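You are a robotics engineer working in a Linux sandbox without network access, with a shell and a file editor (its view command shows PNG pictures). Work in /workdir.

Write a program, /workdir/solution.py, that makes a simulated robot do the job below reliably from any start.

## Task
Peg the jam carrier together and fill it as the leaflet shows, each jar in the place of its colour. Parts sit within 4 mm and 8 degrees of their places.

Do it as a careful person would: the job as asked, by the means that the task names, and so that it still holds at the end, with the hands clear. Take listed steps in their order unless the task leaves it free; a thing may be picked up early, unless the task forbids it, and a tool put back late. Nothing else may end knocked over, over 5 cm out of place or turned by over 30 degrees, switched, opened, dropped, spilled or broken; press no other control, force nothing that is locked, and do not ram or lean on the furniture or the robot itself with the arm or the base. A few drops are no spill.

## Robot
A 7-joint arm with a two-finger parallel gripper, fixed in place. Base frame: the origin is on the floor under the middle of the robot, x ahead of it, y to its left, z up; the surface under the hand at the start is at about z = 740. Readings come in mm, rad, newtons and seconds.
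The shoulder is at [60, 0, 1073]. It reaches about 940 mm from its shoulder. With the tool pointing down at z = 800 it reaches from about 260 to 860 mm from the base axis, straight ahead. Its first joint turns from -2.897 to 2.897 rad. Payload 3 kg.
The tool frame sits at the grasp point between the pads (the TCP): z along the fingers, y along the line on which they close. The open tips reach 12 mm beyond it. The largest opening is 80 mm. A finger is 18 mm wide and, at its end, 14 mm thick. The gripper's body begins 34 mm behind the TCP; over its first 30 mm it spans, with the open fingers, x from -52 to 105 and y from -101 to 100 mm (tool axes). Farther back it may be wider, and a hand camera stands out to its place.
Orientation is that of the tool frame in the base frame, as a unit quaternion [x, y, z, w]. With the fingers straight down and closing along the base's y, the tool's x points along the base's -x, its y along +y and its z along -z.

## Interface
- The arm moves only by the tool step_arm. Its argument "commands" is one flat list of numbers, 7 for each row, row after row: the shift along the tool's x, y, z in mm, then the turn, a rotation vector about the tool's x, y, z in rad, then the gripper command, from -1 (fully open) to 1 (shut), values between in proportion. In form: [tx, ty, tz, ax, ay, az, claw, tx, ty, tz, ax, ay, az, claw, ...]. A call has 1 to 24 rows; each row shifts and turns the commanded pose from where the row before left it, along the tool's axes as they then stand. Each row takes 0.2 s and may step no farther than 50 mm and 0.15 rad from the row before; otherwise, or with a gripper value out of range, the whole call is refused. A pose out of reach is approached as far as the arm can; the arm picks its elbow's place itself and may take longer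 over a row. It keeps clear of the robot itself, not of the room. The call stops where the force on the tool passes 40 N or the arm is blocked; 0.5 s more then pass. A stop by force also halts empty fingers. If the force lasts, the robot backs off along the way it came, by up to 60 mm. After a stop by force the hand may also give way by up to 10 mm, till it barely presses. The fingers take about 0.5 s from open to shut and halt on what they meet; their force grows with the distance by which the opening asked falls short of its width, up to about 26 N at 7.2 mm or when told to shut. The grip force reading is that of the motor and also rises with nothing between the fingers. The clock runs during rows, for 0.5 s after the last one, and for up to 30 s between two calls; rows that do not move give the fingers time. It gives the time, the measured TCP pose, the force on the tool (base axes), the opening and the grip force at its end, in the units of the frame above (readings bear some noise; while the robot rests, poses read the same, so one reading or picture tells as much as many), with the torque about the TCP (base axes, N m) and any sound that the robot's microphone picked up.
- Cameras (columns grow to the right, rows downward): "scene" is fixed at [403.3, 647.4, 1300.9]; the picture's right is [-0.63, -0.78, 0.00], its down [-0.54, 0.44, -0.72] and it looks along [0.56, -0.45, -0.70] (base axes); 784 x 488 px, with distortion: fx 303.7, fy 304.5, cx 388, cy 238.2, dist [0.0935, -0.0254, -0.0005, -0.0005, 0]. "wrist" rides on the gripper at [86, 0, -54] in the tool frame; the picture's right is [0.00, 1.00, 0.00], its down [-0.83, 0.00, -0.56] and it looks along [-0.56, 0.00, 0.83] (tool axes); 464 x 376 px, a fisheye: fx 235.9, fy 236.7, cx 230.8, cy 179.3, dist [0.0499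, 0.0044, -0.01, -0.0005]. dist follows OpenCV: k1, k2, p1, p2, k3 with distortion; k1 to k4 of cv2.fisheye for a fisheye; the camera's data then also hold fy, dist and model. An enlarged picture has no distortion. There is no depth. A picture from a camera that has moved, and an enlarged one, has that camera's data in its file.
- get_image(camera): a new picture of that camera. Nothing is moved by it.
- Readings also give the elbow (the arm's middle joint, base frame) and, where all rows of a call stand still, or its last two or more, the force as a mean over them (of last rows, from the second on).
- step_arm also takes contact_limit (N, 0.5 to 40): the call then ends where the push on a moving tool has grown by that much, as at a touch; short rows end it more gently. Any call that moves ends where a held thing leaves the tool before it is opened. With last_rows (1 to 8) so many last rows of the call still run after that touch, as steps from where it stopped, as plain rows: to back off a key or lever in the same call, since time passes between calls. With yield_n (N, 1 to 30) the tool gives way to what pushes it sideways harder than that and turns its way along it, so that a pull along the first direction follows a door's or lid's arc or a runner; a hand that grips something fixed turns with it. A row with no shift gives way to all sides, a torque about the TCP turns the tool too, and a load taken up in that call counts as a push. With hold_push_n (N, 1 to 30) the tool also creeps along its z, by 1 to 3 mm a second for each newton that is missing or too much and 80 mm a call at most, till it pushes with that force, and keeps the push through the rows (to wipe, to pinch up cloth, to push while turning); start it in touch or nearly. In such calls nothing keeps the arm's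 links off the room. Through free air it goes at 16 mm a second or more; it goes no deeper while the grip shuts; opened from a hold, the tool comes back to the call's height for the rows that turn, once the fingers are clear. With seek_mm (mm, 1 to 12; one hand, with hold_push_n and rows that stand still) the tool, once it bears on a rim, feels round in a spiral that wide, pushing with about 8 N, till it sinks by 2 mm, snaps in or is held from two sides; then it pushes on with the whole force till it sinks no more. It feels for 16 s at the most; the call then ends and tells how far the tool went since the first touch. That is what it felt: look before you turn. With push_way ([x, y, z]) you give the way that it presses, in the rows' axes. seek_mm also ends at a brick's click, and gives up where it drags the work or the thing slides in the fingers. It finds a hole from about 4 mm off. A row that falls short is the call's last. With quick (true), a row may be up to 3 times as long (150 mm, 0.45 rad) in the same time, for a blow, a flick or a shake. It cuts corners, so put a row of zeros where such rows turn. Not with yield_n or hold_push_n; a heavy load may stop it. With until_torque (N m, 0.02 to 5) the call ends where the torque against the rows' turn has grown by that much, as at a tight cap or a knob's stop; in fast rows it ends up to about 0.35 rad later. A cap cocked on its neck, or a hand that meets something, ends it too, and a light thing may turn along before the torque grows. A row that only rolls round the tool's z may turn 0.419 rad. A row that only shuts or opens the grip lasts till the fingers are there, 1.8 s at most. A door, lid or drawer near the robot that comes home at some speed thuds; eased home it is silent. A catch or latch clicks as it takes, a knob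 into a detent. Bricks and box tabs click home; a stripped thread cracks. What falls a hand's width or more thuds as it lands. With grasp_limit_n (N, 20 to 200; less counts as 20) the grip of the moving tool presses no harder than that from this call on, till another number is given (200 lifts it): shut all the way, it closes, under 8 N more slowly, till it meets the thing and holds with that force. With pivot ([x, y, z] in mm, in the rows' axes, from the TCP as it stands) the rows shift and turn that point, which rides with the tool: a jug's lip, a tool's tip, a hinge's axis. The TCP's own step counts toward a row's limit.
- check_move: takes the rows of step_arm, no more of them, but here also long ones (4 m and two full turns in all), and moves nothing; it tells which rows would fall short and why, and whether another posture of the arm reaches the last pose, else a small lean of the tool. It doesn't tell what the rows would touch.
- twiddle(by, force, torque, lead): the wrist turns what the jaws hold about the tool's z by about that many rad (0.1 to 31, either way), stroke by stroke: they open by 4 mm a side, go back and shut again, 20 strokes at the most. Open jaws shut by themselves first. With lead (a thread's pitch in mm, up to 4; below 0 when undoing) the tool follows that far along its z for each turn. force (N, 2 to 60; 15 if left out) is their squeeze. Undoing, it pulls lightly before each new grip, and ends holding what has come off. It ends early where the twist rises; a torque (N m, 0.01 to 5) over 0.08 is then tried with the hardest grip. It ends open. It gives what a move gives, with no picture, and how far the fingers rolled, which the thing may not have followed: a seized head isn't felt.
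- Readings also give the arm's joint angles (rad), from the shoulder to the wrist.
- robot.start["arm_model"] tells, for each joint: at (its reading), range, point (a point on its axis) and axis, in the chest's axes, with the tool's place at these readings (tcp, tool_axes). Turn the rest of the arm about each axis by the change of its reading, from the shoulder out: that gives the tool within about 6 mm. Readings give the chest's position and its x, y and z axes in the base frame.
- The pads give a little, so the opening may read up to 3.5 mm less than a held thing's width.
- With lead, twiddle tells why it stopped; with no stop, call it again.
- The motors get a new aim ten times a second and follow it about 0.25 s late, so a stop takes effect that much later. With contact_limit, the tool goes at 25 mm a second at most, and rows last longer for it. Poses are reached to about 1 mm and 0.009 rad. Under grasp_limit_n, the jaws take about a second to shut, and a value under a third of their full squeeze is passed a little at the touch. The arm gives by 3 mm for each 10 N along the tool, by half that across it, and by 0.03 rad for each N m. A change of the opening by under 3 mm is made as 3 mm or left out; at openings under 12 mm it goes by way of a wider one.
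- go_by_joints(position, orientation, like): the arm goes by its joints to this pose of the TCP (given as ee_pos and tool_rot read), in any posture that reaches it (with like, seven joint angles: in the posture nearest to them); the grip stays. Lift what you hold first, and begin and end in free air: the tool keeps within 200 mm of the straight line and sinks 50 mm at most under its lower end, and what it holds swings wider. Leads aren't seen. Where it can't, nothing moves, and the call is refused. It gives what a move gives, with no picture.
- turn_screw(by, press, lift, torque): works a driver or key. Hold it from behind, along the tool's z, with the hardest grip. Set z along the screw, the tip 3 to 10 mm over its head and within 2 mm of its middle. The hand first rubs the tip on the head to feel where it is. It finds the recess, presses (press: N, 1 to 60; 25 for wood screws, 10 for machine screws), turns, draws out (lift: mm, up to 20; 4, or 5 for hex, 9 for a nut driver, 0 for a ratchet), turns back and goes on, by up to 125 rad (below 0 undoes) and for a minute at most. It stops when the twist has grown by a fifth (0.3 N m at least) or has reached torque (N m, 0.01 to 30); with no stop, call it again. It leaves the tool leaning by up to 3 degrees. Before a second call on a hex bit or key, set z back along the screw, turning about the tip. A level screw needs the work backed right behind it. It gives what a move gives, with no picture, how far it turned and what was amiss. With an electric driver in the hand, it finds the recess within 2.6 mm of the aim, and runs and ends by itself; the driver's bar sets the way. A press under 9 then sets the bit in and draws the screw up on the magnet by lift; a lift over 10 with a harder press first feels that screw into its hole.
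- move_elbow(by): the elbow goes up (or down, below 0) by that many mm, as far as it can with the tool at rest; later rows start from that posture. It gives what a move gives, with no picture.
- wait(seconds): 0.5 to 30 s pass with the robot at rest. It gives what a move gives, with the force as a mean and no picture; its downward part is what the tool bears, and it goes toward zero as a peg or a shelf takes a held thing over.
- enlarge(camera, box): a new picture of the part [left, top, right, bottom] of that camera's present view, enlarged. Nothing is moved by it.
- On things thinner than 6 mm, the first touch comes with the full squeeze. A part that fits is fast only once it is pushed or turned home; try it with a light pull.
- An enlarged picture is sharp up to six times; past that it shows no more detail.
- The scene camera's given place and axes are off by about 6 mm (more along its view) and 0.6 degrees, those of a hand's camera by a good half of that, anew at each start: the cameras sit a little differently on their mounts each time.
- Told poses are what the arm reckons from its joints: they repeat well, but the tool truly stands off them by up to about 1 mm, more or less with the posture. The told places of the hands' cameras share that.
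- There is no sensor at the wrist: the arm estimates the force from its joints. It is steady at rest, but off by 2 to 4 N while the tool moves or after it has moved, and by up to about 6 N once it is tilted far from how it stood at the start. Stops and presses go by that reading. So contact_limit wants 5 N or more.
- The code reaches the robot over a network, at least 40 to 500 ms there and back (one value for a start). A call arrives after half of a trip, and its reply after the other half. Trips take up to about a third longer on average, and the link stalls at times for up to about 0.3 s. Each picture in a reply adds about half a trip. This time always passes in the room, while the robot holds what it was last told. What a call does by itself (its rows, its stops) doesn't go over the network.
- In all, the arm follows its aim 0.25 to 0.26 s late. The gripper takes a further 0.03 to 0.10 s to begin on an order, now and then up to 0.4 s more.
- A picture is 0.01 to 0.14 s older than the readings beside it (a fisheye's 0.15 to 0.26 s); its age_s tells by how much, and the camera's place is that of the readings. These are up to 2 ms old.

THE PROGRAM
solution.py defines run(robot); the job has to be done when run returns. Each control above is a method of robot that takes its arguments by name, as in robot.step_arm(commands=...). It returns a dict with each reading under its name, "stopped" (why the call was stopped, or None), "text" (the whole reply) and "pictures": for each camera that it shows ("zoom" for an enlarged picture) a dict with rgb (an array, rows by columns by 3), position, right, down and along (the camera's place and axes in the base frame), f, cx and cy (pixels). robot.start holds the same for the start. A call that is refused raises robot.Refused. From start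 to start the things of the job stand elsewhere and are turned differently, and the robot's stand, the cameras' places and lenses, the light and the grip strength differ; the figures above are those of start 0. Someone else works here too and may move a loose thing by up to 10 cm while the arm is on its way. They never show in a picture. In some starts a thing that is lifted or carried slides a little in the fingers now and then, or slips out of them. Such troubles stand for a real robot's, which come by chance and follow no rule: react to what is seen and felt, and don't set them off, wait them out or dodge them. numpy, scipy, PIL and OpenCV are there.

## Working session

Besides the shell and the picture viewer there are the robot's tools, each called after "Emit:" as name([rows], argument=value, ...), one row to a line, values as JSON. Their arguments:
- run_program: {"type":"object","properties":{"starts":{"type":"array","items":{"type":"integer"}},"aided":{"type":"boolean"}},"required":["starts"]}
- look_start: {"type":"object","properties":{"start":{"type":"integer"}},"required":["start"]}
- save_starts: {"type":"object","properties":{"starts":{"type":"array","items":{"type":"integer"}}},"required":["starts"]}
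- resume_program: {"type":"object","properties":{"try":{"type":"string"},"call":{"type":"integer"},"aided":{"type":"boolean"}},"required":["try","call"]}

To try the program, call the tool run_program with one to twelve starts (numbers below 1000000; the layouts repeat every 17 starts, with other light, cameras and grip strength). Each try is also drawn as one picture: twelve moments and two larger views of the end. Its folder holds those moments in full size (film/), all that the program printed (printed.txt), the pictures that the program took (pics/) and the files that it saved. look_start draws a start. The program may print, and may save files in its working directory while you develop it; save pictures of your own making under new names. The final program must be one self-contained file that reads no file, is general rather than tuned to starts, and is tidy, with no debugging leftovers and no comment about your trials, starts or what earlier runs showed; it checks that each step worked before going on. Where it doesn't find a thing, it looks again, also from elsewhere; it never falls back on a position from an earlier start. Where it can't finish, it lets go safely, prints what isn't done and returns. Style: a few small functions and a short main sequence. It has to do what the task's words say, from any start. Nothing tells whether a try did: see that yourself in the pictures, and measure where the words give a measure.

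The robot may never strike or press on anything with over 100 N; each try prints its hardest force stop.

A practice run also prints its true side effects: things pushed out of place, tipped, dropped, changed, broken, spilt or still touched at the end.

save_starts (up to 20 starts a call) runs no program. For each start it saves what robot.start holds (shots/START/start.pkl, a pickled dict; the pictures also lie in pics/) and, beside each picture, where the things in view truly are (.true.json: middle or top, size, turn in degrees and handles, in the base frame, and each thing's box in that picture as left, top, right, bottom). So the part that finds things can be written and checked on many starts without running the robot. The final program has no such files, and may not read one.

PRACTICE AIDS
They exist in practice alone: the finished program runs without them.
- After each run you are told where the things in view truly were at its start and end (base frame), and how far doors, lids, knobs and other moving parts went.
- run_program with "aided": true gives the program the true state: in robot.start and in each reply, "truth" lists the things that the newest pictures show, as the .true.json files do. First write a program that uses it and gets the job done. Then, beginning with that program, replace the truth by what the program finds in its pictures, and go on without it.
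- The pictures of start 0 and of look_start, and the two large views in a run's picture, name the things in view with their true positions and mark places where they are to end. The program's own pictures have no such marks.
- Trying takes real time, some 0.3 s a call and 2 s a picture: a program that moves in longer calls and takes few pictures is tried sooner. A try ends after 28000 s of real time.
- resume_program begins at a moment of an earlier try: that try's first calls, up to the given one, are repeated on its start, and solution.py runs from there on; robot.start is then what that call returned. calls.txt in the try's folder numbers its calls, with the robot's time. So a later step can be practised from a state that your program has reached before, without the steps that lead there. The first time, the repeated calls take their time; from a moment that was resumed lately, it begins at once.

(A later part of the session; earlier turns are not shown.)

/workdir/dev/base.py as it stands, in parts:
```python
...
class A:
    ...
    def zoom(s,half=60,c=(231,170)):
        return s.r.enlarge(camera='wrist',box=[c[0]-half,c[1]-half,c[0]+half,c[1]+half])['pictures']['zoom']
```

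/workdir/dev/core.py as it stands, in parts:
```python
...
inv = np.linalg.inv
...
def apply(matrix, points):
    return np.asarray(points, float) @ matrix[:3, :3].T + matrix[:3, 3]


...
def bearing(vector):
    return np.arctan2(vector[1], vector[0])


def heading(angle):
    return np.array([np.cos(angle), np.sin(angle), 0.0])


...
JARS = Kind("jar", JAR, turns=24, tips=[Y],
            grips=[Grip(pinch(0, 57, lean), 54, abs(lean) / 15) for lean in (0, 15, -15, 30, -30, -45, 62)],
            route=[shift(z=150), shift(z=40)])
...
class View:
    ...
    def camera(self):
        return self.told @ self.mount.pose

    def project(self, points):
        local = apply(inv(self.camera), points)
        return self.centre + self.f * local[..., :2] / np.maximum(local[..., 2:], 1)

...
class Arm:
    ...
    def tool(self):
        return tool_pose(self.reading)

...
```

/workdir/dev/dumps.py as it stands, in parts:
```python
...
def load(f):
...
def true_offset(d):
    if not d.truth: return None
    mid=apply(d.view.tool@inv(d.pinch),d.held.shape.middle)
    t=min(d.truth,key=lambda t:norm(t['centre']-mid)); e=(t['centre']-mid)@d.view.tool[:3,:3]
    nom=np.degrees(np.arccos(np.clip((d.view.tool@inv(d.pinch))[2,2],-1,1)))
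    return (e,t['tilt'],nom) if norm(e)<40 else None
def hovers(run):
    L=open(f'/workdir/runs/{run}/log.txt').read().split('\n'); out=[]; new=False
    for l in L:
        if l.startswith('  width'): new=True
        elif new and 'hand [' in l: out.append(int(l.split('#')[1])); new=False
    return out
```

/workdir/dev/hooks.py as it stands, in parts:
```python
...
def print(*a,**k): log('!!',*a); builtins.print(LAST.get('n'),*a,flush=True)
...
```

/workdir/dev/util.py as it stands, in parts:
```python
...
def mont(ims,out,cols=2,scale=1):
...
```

View /tmp/a.jpg

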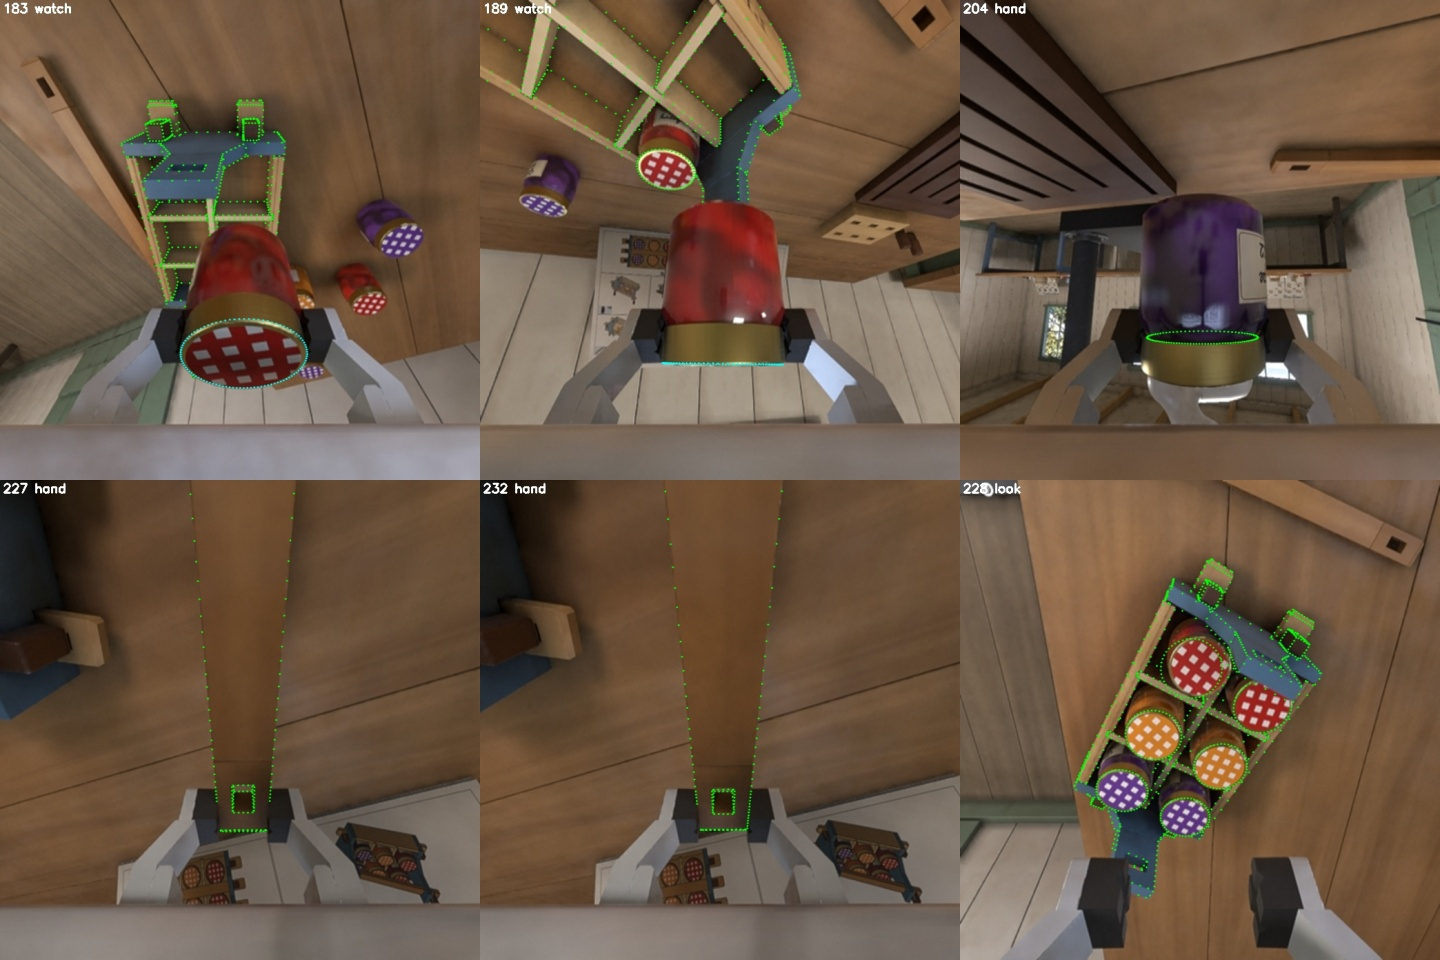

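```bash
cd /workdir; python3 - <<'E'
import cv2,glob,numpy as np
fs=sorted(glob.glob('runs/020_start2/pics/*zoom.png'),key=lambda f:int(f.split('/')[-1].split('_')[0]))
import json
def near(f):
    return int(f.split('/')[-1].split('_')[0])
c=[f for f in fs if near(f)>660][:14]; print([near(f) for f in c])
L=open('runs/020_start2/calls.txt').read().split('\n'); print(sum('enlarge' in l for l in L[:579]))
k=sum('enlarge' in l for l in L[:579])
ims=[cv2.imread(f) for f in fs[k:k+3]]
cv2.imwrite('/tmp/a.jpg',np.hstack([cv2.resize(i[100:360,100:360],(520,520),interpolation=cv2.INTER_CUBIC) for i in ims]))
E
sed -n '/STEP 5/,$p' runs/020_start7/log.txt | cut -c1-150 | head -8; grep -n "jar is not" -B4 -A8 runs/020_start7/log.txt | cut -c1-130; grep -n "STEP" runs/020_start[237]/log.txt | cut -c10-80 | awk '{printf "%s | ", $0} END {print ""}' | sed 's/== STEP//g; s/start//g; s/log.txt//g' | cut -c1-2600
```

```text
[661, 664, 667, 672, 675, 679, 682, 685, 688, 691, 694, 697, 700, 703]
132
== STEP 5 peg call 605 real 1402 clock 841
  look peg  [0.3 3.1 -0.0 0.0 0.0 21.4] 0.78 #132
!! the hand cannot get to the place of the peg; trying again
  look peg  [0.1 -0.0 -0.0 0.0 -0.0 -2.2] 0.72 #133
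!! the hand cannot get to the place of the peg; trying again
  look peg  [-0.0 -0.1 -0.0 -0.0 -0.0 -0.1] 0.70 #134
!! the hand cannot get to the place of the peg; trying again
  look peg  [0.1 0.1 -0.0 -0.0 -0.0 -0.2] 0.71 #135
89-   hand [-3.3 0.4 1.0 -0.6 0.2 0.4] 0.94 #39
90-  look peg  [-0.6 -0.1 -0.0 -0.0 0.0 0.8] 0.72 #40
91-  look jar purple [0.1 -0.3 0.0 0.0 -0.0 0.1] 1.00 #41
92-PICK jar purple grip 0 cost 0.0 at [443.3 191.2] call 198
93:!! the jar is not where it was; trying again
94-  look peg  [-1.1 -0.1 -0.0 -0.0 0.0 0.7] 0.79 #42
95-  look jar purple [-0.2 0.8 0.0 -0.0 -0.0 0.1] 0.21 #43
96-REFIND jar
97-  found [416.1 234.2 740.0 0.0 -0.0 128.2]
98-  look jar purple [0.3 -0.3 0.0 -0.0 0.0 -0.0] 0.76 #44
99-PICK jar purple grip 0 cost 0.0 at [416.1 234.5] call 220
100-  hover 0.97 #45
101-  width 53.4
2/:2: 0 make_room call 27 real 106 clock 52 | 2/:17: 1 end board call 76 real 219 clock 149 | 2/:37: 2 end board call 114 real 289 clock 204 | 2/:53: 3 peg call 147 real 351 clock 255 | 2/:75: 4 peg call 188 real 436 clock 309 | 2/:115: 5 peg call 297 real 656 clock 476 | 2/:151: 6 peg call 363 real 830 clock 565 | 2/:238: 7 short divider call 527 real 1240 clock 783 | 2/:258: 8 short divider call 566 real 1321 clock 839 | 3/:2: 0 make_room call 27 real 102 clock 47 | 3/:17: 1 end board call 76 real 198 clock 130 | 3/:37: 2 end board call 114 real 257 clock 176 | 3/:57: 3 peg call 153 real 319 clock 225 | 3/:75: 4 peg call 190 real 382 clock 269 | 3/:97: 5 peg call 235 real 466 clock 326 | 3/:255: 6 peg call 574 real 1229 clock 744 | 3/:328: 7 short divider call 718 real 1589 clock 907 | 3/:350: 8 short divider call 760 real 1677 clock 957 | 3/:366: 9 long divider call 793 real 1744 clock 1003 | 3/:388: 10 jar call 835 real 1816 clock 1051 | 3/:402: 11 jar call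 866 real 1874 clock 1104 | 3/:420: 12 jar call 903 real 1933 clock 1153 | 3/:434: 13 jar call 934 real 1989 clock 1202 | 3/:458: 14 jar call 1005 real 2107 clock 1303 | 3/:472: 15 jar call 1034 real 2161 clock 1348 | 3/:486: 16 handle call 1065 real 2216 clock 1394 | 7/:2: 0 make_room call 27 real 102 clock 48 | 7/:4: 1 end board call 27 real 110 clock 48 | 7/:24: 2 end board call 65 real 198 clock 118 | 7/:48: 3 peg call 109 real 274 clock 173 | 7/:234: 4 peg call 494 real 1142 clock 700 | 7/:287: 5 peg call 605 real 1402 clock 841 | 
```

View /tmp/a.jpg

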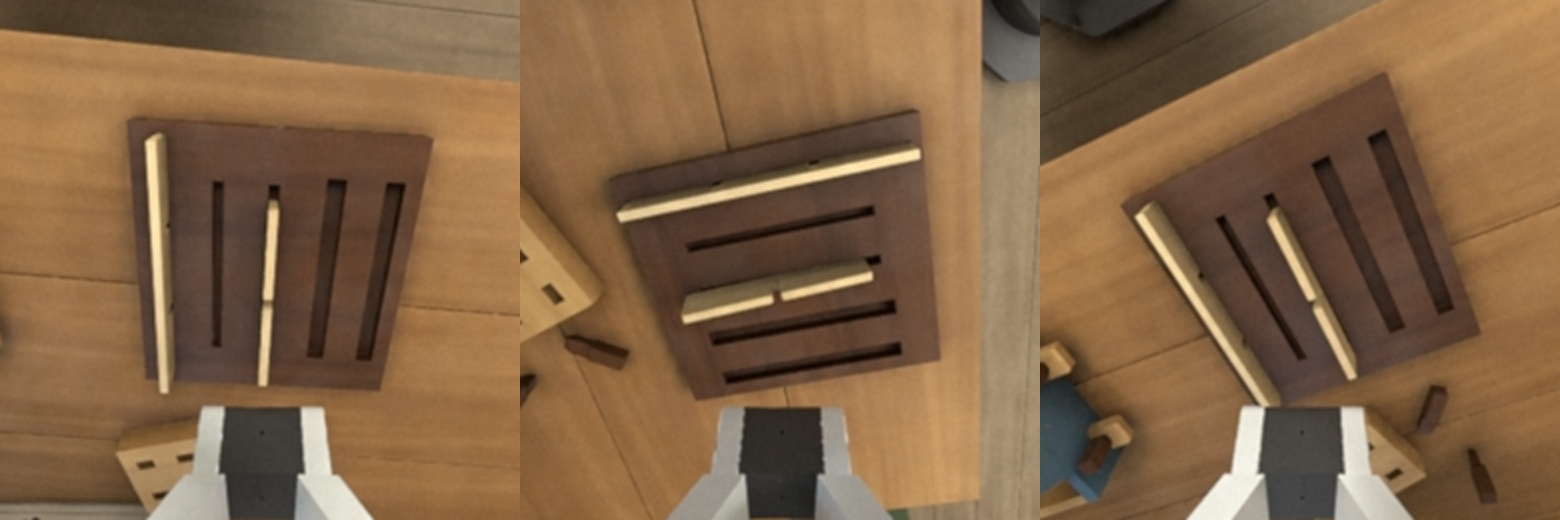

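```bash
cd /workdir/dev; export OMP_NUM_THREADS=1 OPENBLAS_NUM_THREADS=1
cat > t21.py <<'E'
from dumps import *
for n in range(43,51):
    d=load(f'/workdir/runs/020_start2/v{n:03d}.pkl'); print(n,true_offset(d))
D=[]
for run in ('020_start2','020_start3','020_start7'):
  for n in hovers(run):
    d=load(f'/workdir/runs/{run}/v{n:03d}.pkl')
    if d.held.kind is JARS: D.append(d)
ims=[]
for d in D[:9]:
    v=d.view; P=v.tool@inv(d.pinch); im=cv2.resize(v.rgb,None,fx=2,fy=2,interpolation=cv2.INTER_CUBIC); eye=apply(inv(P),v.camera[:3,3]); b=bearing(eye)
    for r,z,c in ((25,66,(0,255,0)),(26.8,54,(0,255,255)),(26,1,(255,255,255)),(26.8,65,(255,0,255))):
        for a in b+np.linspace(-1.3,1.3,15):
            q=v.project(apply(P,heading(a)*r+z*Z))*2+.5; cv2.circle(im,(int(q[0]),int(q[1])),1,c,-1)
    ims.append(im[340:820,260:660])
from util import mont
mont([ims[k] for k in (0,1,3,4,6,8)],'/tmp/a.jpg',3)
E
python3 t21.py
```

```text
43 (array([ 8.1,  0. , 16.3]), 5, np.float64(0.1447616536062526))
44 (array([ 8. ,  0.6, 16.9]), 1, np.float64(5.8978022904873235))
45 (array([ 8.8,  0.3, 16.4]), 7, np.float64(13.732801884486799))
46 (array([ 8.5,  0.5, 17. ]), 6, np.float64(13.530248036866082))
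47 (array([ 9. ,  0.2, 16.7]), 7, np.float64(14.288060049120832))
48 (array([ 9.5,  0.5, 16.7]), 6, np.float64(14.042246026693201))
49 (array([ 9.5, -0.1, 16.5]), 5, np.float64(14.723648412532752))
50 (array([ 9.5, -0.1, 16.4]), 5, np.float64(14.402348868499438))
```

View /tmp/a.jpg

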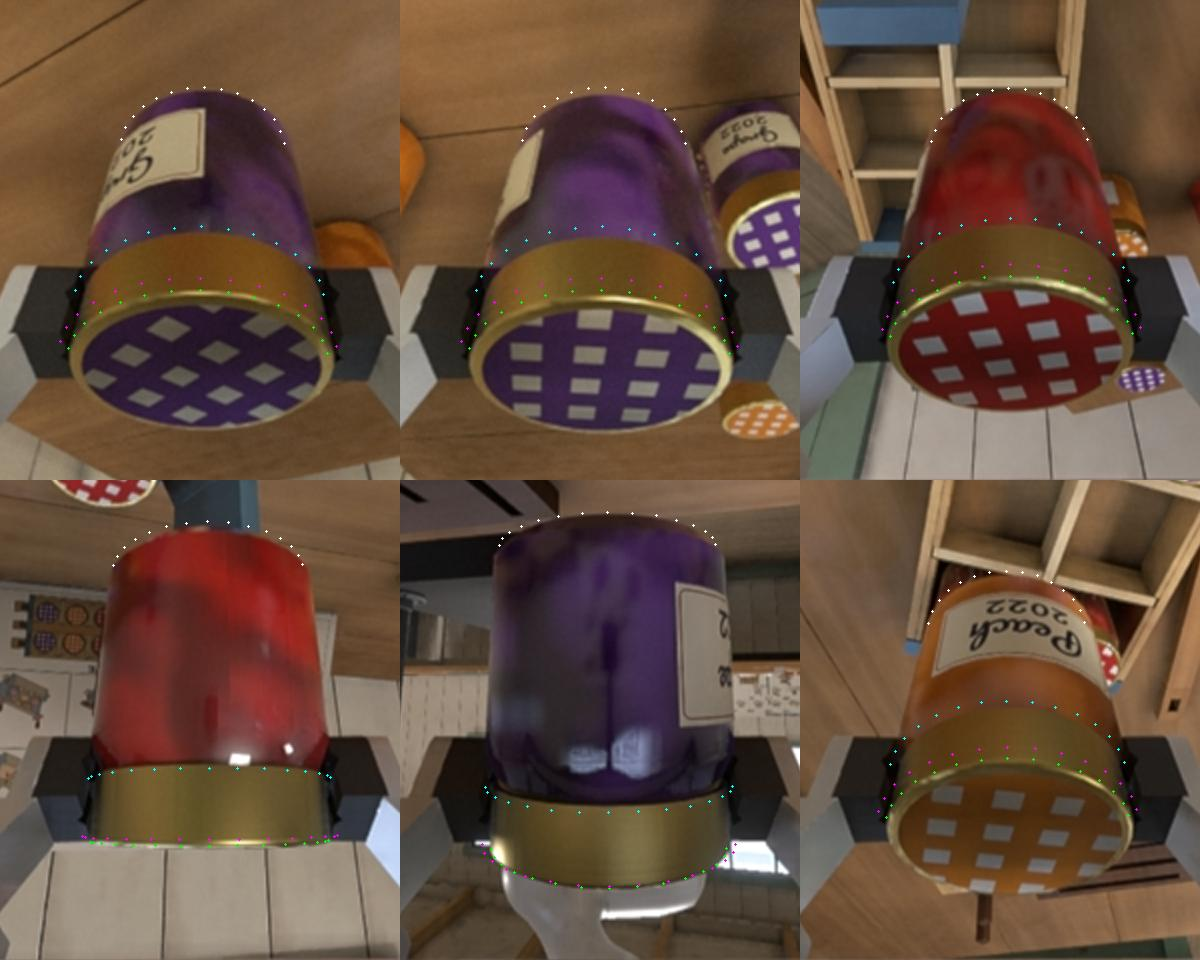

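```bash
cd /workdir; for s in 0 2 3 7; do awk '/== STEP/{k=$4} /seat error/{printf "%s:%s%s ",substr(k,1,3),$3,$4}END{print ""}' runs/020_start$s/log.txt; done; grep -h " car \[" runs/020_start*/log.txt | sed 's/.*car \[[^]]*\] \([0-9.]*\).*/\1/' | sort | uniq -c | awk '{printf "%s:%s ",$2,$1}'; echo; sed -n '/STEP 11/,/STEP 14/p' runs/020_start3/log.txt | grep -v TRUE | cut -c1-150; sed -n '/STEP 4/,/STEP 5/p' runs/020_start0/log.txt | sed 's/ end\[[^]]*\] y-\?[0-9]* t0//g' | cut -c1-150
```

```text
end:2.1(0.92) end:1.4(0.96) peg:0.6(0.93) peg:0.5(0.90) peg:inf(0.36) peg:inf(0.35) sho:0.3(0.97) sho:0.4(0.96) 
end:2.3(0.90) end:1.6(0.93) peg:1.2(0.84) peg:1.3(0.75) peg:inf(0.36) peg:inf(0.36) sho:0.9(0.98) 
end:1.7(0.94) end:1.5(0.93) peg:0.9(0.85) peg:inf(0.36) peg:inf(0.36) peg:inf(0.37) sho:0.5(0.95) sho:0.4(0.97) lon:1.1(1.00) jar:2.1(0.91) jar:1.4(0.55) jar:1.6(0.99) jar:1.7(0.93) jar:0.7(0.89) jar:1.2(0.90) 
end:2.0(0.87) end:2.0(0.90) peg:inf(0.39) peg:1.8(0.82) 
:414 0.57:1 0.58:1 0.62:1 0.63:1 0.66:1 0.67:2 0.68:3 0.69:1 0.70:3 0.71:2 0.72:2 0.73:6 0.74:5 0.75:11 0.76:14 0.77:15 0.78:17 0.79:29 0.80:29 0.81:26 0.82:30 0.83:37 0.84:20 0.85:18 0.86:18 0.87:30 0.88:9 0.89:21 0.90:12 0.91:12 0.92:13 0.93:5 0.94:6 0.95:5 0.96:5 0.98:3 
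== STEP 11 jar call 866 real 1874 clock 1104
  look jar red [2.2 -1.1 -0.0 0.0 -0.0 0.1] 0.90 #187
PICK jar red grip 4 cost 3.9 at [669.3 606.9] call 870
  hover 0.91 #188
  width 53.8
   hand [-2.9 -0.0 0.9 -0.7 -2.6 0.4] 1.00 car [0.4 0.1 -0.1] 0.76 at [6.0 1.0 150.8 0.8 -2.5 0.2] F [-0.2 0.6 -2.2] #189
   hand [-2.9 -0.0 0.9 -0.7 -2.6 0.4] 0.95 car [0.3 0.4 0.0] 0.83 at [0.1 1.3 40.7 -0.0 -0.0 -0.1] F [-1.4 0.7 -2.1] #190
   hand [6.6 0.0 -3.9 -0.4 -2.5 0.2] 1.00 car [-0.0 -0.0 -0.0] 0.83 at [-11.3 -0.5 39.8 -0.4 0.0 -0.1] F [-1.7 0.7 -1.7] #191
   hand [6.7 0.0 -3.8 -0.4 -2.6 0.2] 0.95 car [-0.1 -0.2 0.2] 0.81 at [0.7 -0.5 39.9 0.1 -0.2 -0.3] F [-1.2 0.3 -1.7] #192
   hand [6.8 0.0 -3.7 -0.4 -2.6 0.2] 0.98 car [-0.1 0.5 -0.0] 0.85 at [-0.1 0.6 0.6 -0.1 -0.0 -0.1] F [-0.9 0.5 0.5] #193
    car [-0.2 -0.0 0.2] 0.79 at  F [0.7 1.6 -0.5] #194
  seat error 1.4 (0.55)
== STEP 12 jar call 903 real 1933 clock 1153
  look jar purple [-0.5 2.1 0.0 0.0 -0.0 -0.0] 0.99 #195
PICK jar purple grip 1 cost 1.6 at [574.3 663.1] call 908
  hover 1.00 #196
  width 54.1
   hand [0.1 -0.1 0.2 -0.0 0.0 -0.0] 0.95 car [0.7 -0.2 -0.2] 0.78 at [0.6 -0.5 149.7 -0.0 0.0 0.2] F [-0.6 -0.3 -1.8] #197
   hand [0.1 -0.0 0.3 -0.0 0.0 -0.0] 0.97 car [0.0 0.2 -0.1] 0.84 at [-0.3 -0.2 40.4 -0.1 0.1 -0.2] F [-1.0 -0.8 -1.1] #198
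   hand [0.1 -0.0 0.4 -0.0 0.0 -0.0] 0.98 car [-0.2 0.0 -0.0] 0.78 at [-0.1 0.1 0.9 -0.0 0.1 0.2] F [-0.7 0.8 -1.5] #199
    car [0.2 -0.1 0.0] 0.83 at  F [-1.5 0.1 0.0] #200
  seat error 1.6 (0.99)
== STEP 13 jar call 934 real 1989 clock 1202
  look jar purple [2.2 0.2 -0.0 0.0 0.0 0.0] 0.94 #201
  look jar purple [-0.0 0.0 -0.0 0.0 0.0 0.1] 0.94 #202
PICK jar purple grip 5 cost 5.3 at [813.8 466.4] call 942
  hover 0.93 #203
  width 53.8
 PUT at [191.6 498.7]
   hand [-2.1 -0.0 12.1 -0.1 -18.2 0.1] 0.74 #204
  look jar purple [-0.7 1.0 -0.0 -0.0 -0.0 -0.0] 0.10 #205
REFIND jar
  found [196.3 536.0 740.0 0.0 -0.0 9.0]
  look jar purple [-0.3 -0.4 0.0 0.0 -0.0 -0.1] 0.93 #206
PICK jar purple grip 0 cost 1.4 at [196.1 535.6] call 979
  hover 0.99 #207
  width 53.8
   hand [0.1 -0.1 0.2 0.0 0.0 -0.0] 0.93 car [0.2 -0.0 0.0] 0.81 at [-0.3 -0.1 149.9 -0.0 -0.1 -0.1] F [-1.7 0.5 -1.4] #208
   hand [0.0 -0.1 0.1 0.0 0.0 -0.0] 0.98 car [-0.1 0.4 -0.0] 0.83 at [-0.2 -0.6 39.7 -0.1 -0.1 -0.1] F [-1.1 1.5 -0.6] #209
   hand [-0.0 -0.2 0.0 0.0 0.0 -0.0] 0.97 car [-0.1 0.1 -0.0] 0.87 at [0.0 0.5 0.1 -0.1 0.2 -0.0] F [-1.9 -0.9 0.0] #210
    car [0.4 -0.3 0.2] 0.81 at  F [0.9 1.9 0.4] #211
  seat error 1.7 (0.93)
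== STEP 14 jar call 1005 real 2107 clock 1303
== STEP 4 peg call 167 real 360 clock 245
  look peg  [0.1 0.1 -0.0 0.0 0.0 -6.1] 0.89 #30
PICK peg  grip 3 cost 2.3 at [455.3 285.9] call 172
  hover 0.98 #31
  width 15.1
   hand [0.2 -0.2 0.3 0.0 0.0 -0.0] 0.94 car [-0.5 0.1 -0.1] 0.92 at [14.4 0.3 90.0 0.1 -0.1 0.0] F [-2.8 2.0 -1.2] #32
       TRUE car [0.4 -0.3 0.3] t0 peg[136.8 45.7 118.0] y0 t0 peg[123.2 -44.4 29.0] y0 t0
   hand [0.3 -0.2 0.3 0.0 0.0 -0.0] 0.89 car [0.6 -0.0 0.1] 0.90 at [0.3 -0.2 24.9 -0.0 0.0 -0.1] F [-1.7 0.0 -1.1] #33
       TRUE car [-0.2 -0.3 0.2] t0 peg[122.8 45.5 53.0] y0 t0 peg[123.2 -44.5 29.0] y0 t0
   hand [0.3 -0.3 0.3 0.0 0.0 -0.0] 0.96 car [-0.0 0.1 -0.0] 0.89 at [-0.5 0.3 12.9 -0.0 0.0 -0.1] F [-4.4 -0.5 -0.3] #34
       TRUE car [-0.2 -0.3 0.3] t0 peg[121.8 45.6 41.0] y0 t0 peg[123.2 -44.4 29.0] y0 t0
   hand [0.3 -0.3 0.3 0.0 0.0 -0.0] 1.00 car [-0.1 0.1 0.0] 0.89 at [0.1 0.4 1.4 -0.0 0.0 -0.1] F [-1.5 1.9 4.0] #35
       TRUE car [-0.1 -0.4 0.2] t0 peg[122.8 45.5 30.0] y0 t0 peg[123.2 -44.5 29.0] y0 t0
   hand [0.3 -0.4 0.3 0.0 0.0 -0.0] 0.98 car [0.1 0.0 0.0] 0.88 at [-0.0 0.6 1.3 0.1 0.0 -0.1] F [-1.8 1.5 7.2] #36
       TRUE car [-0.2 -0.4 0.2] t0 peg[122.8 45.5 30.0] y0 t0 peg[123.2 -44.5 29.0] y0 t0
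   hand [0.3 -0.5 0.3 0.0 0.0 -0.0] 0.98 car [-0.1 0.1 -0.0] 0.92 at [0.2 0.6 1.3 0.2 0.1 -0.1] F [-0.5 3.1 9.3] #37
       TRUE car [-0.1 -0.5 0.3] t0 peg[122.8 45.6 30.0] y0 t0 peg[123.2 -44.4 29.0] y0 t0
    car [0.1 -0.2 -0.1] 0.90 at  F [-3.3 -0.4 -1.7] #38
       TRUE car [-0.2 -0.4 0.3] t0 peg[122.7 45.7 29.0] y0 t0 peg[123.3 -44.3 29.0] y0 t0
  seat error 0.5 (0.90)
== STEP 5 peg call 208 real 434 clock 294
```

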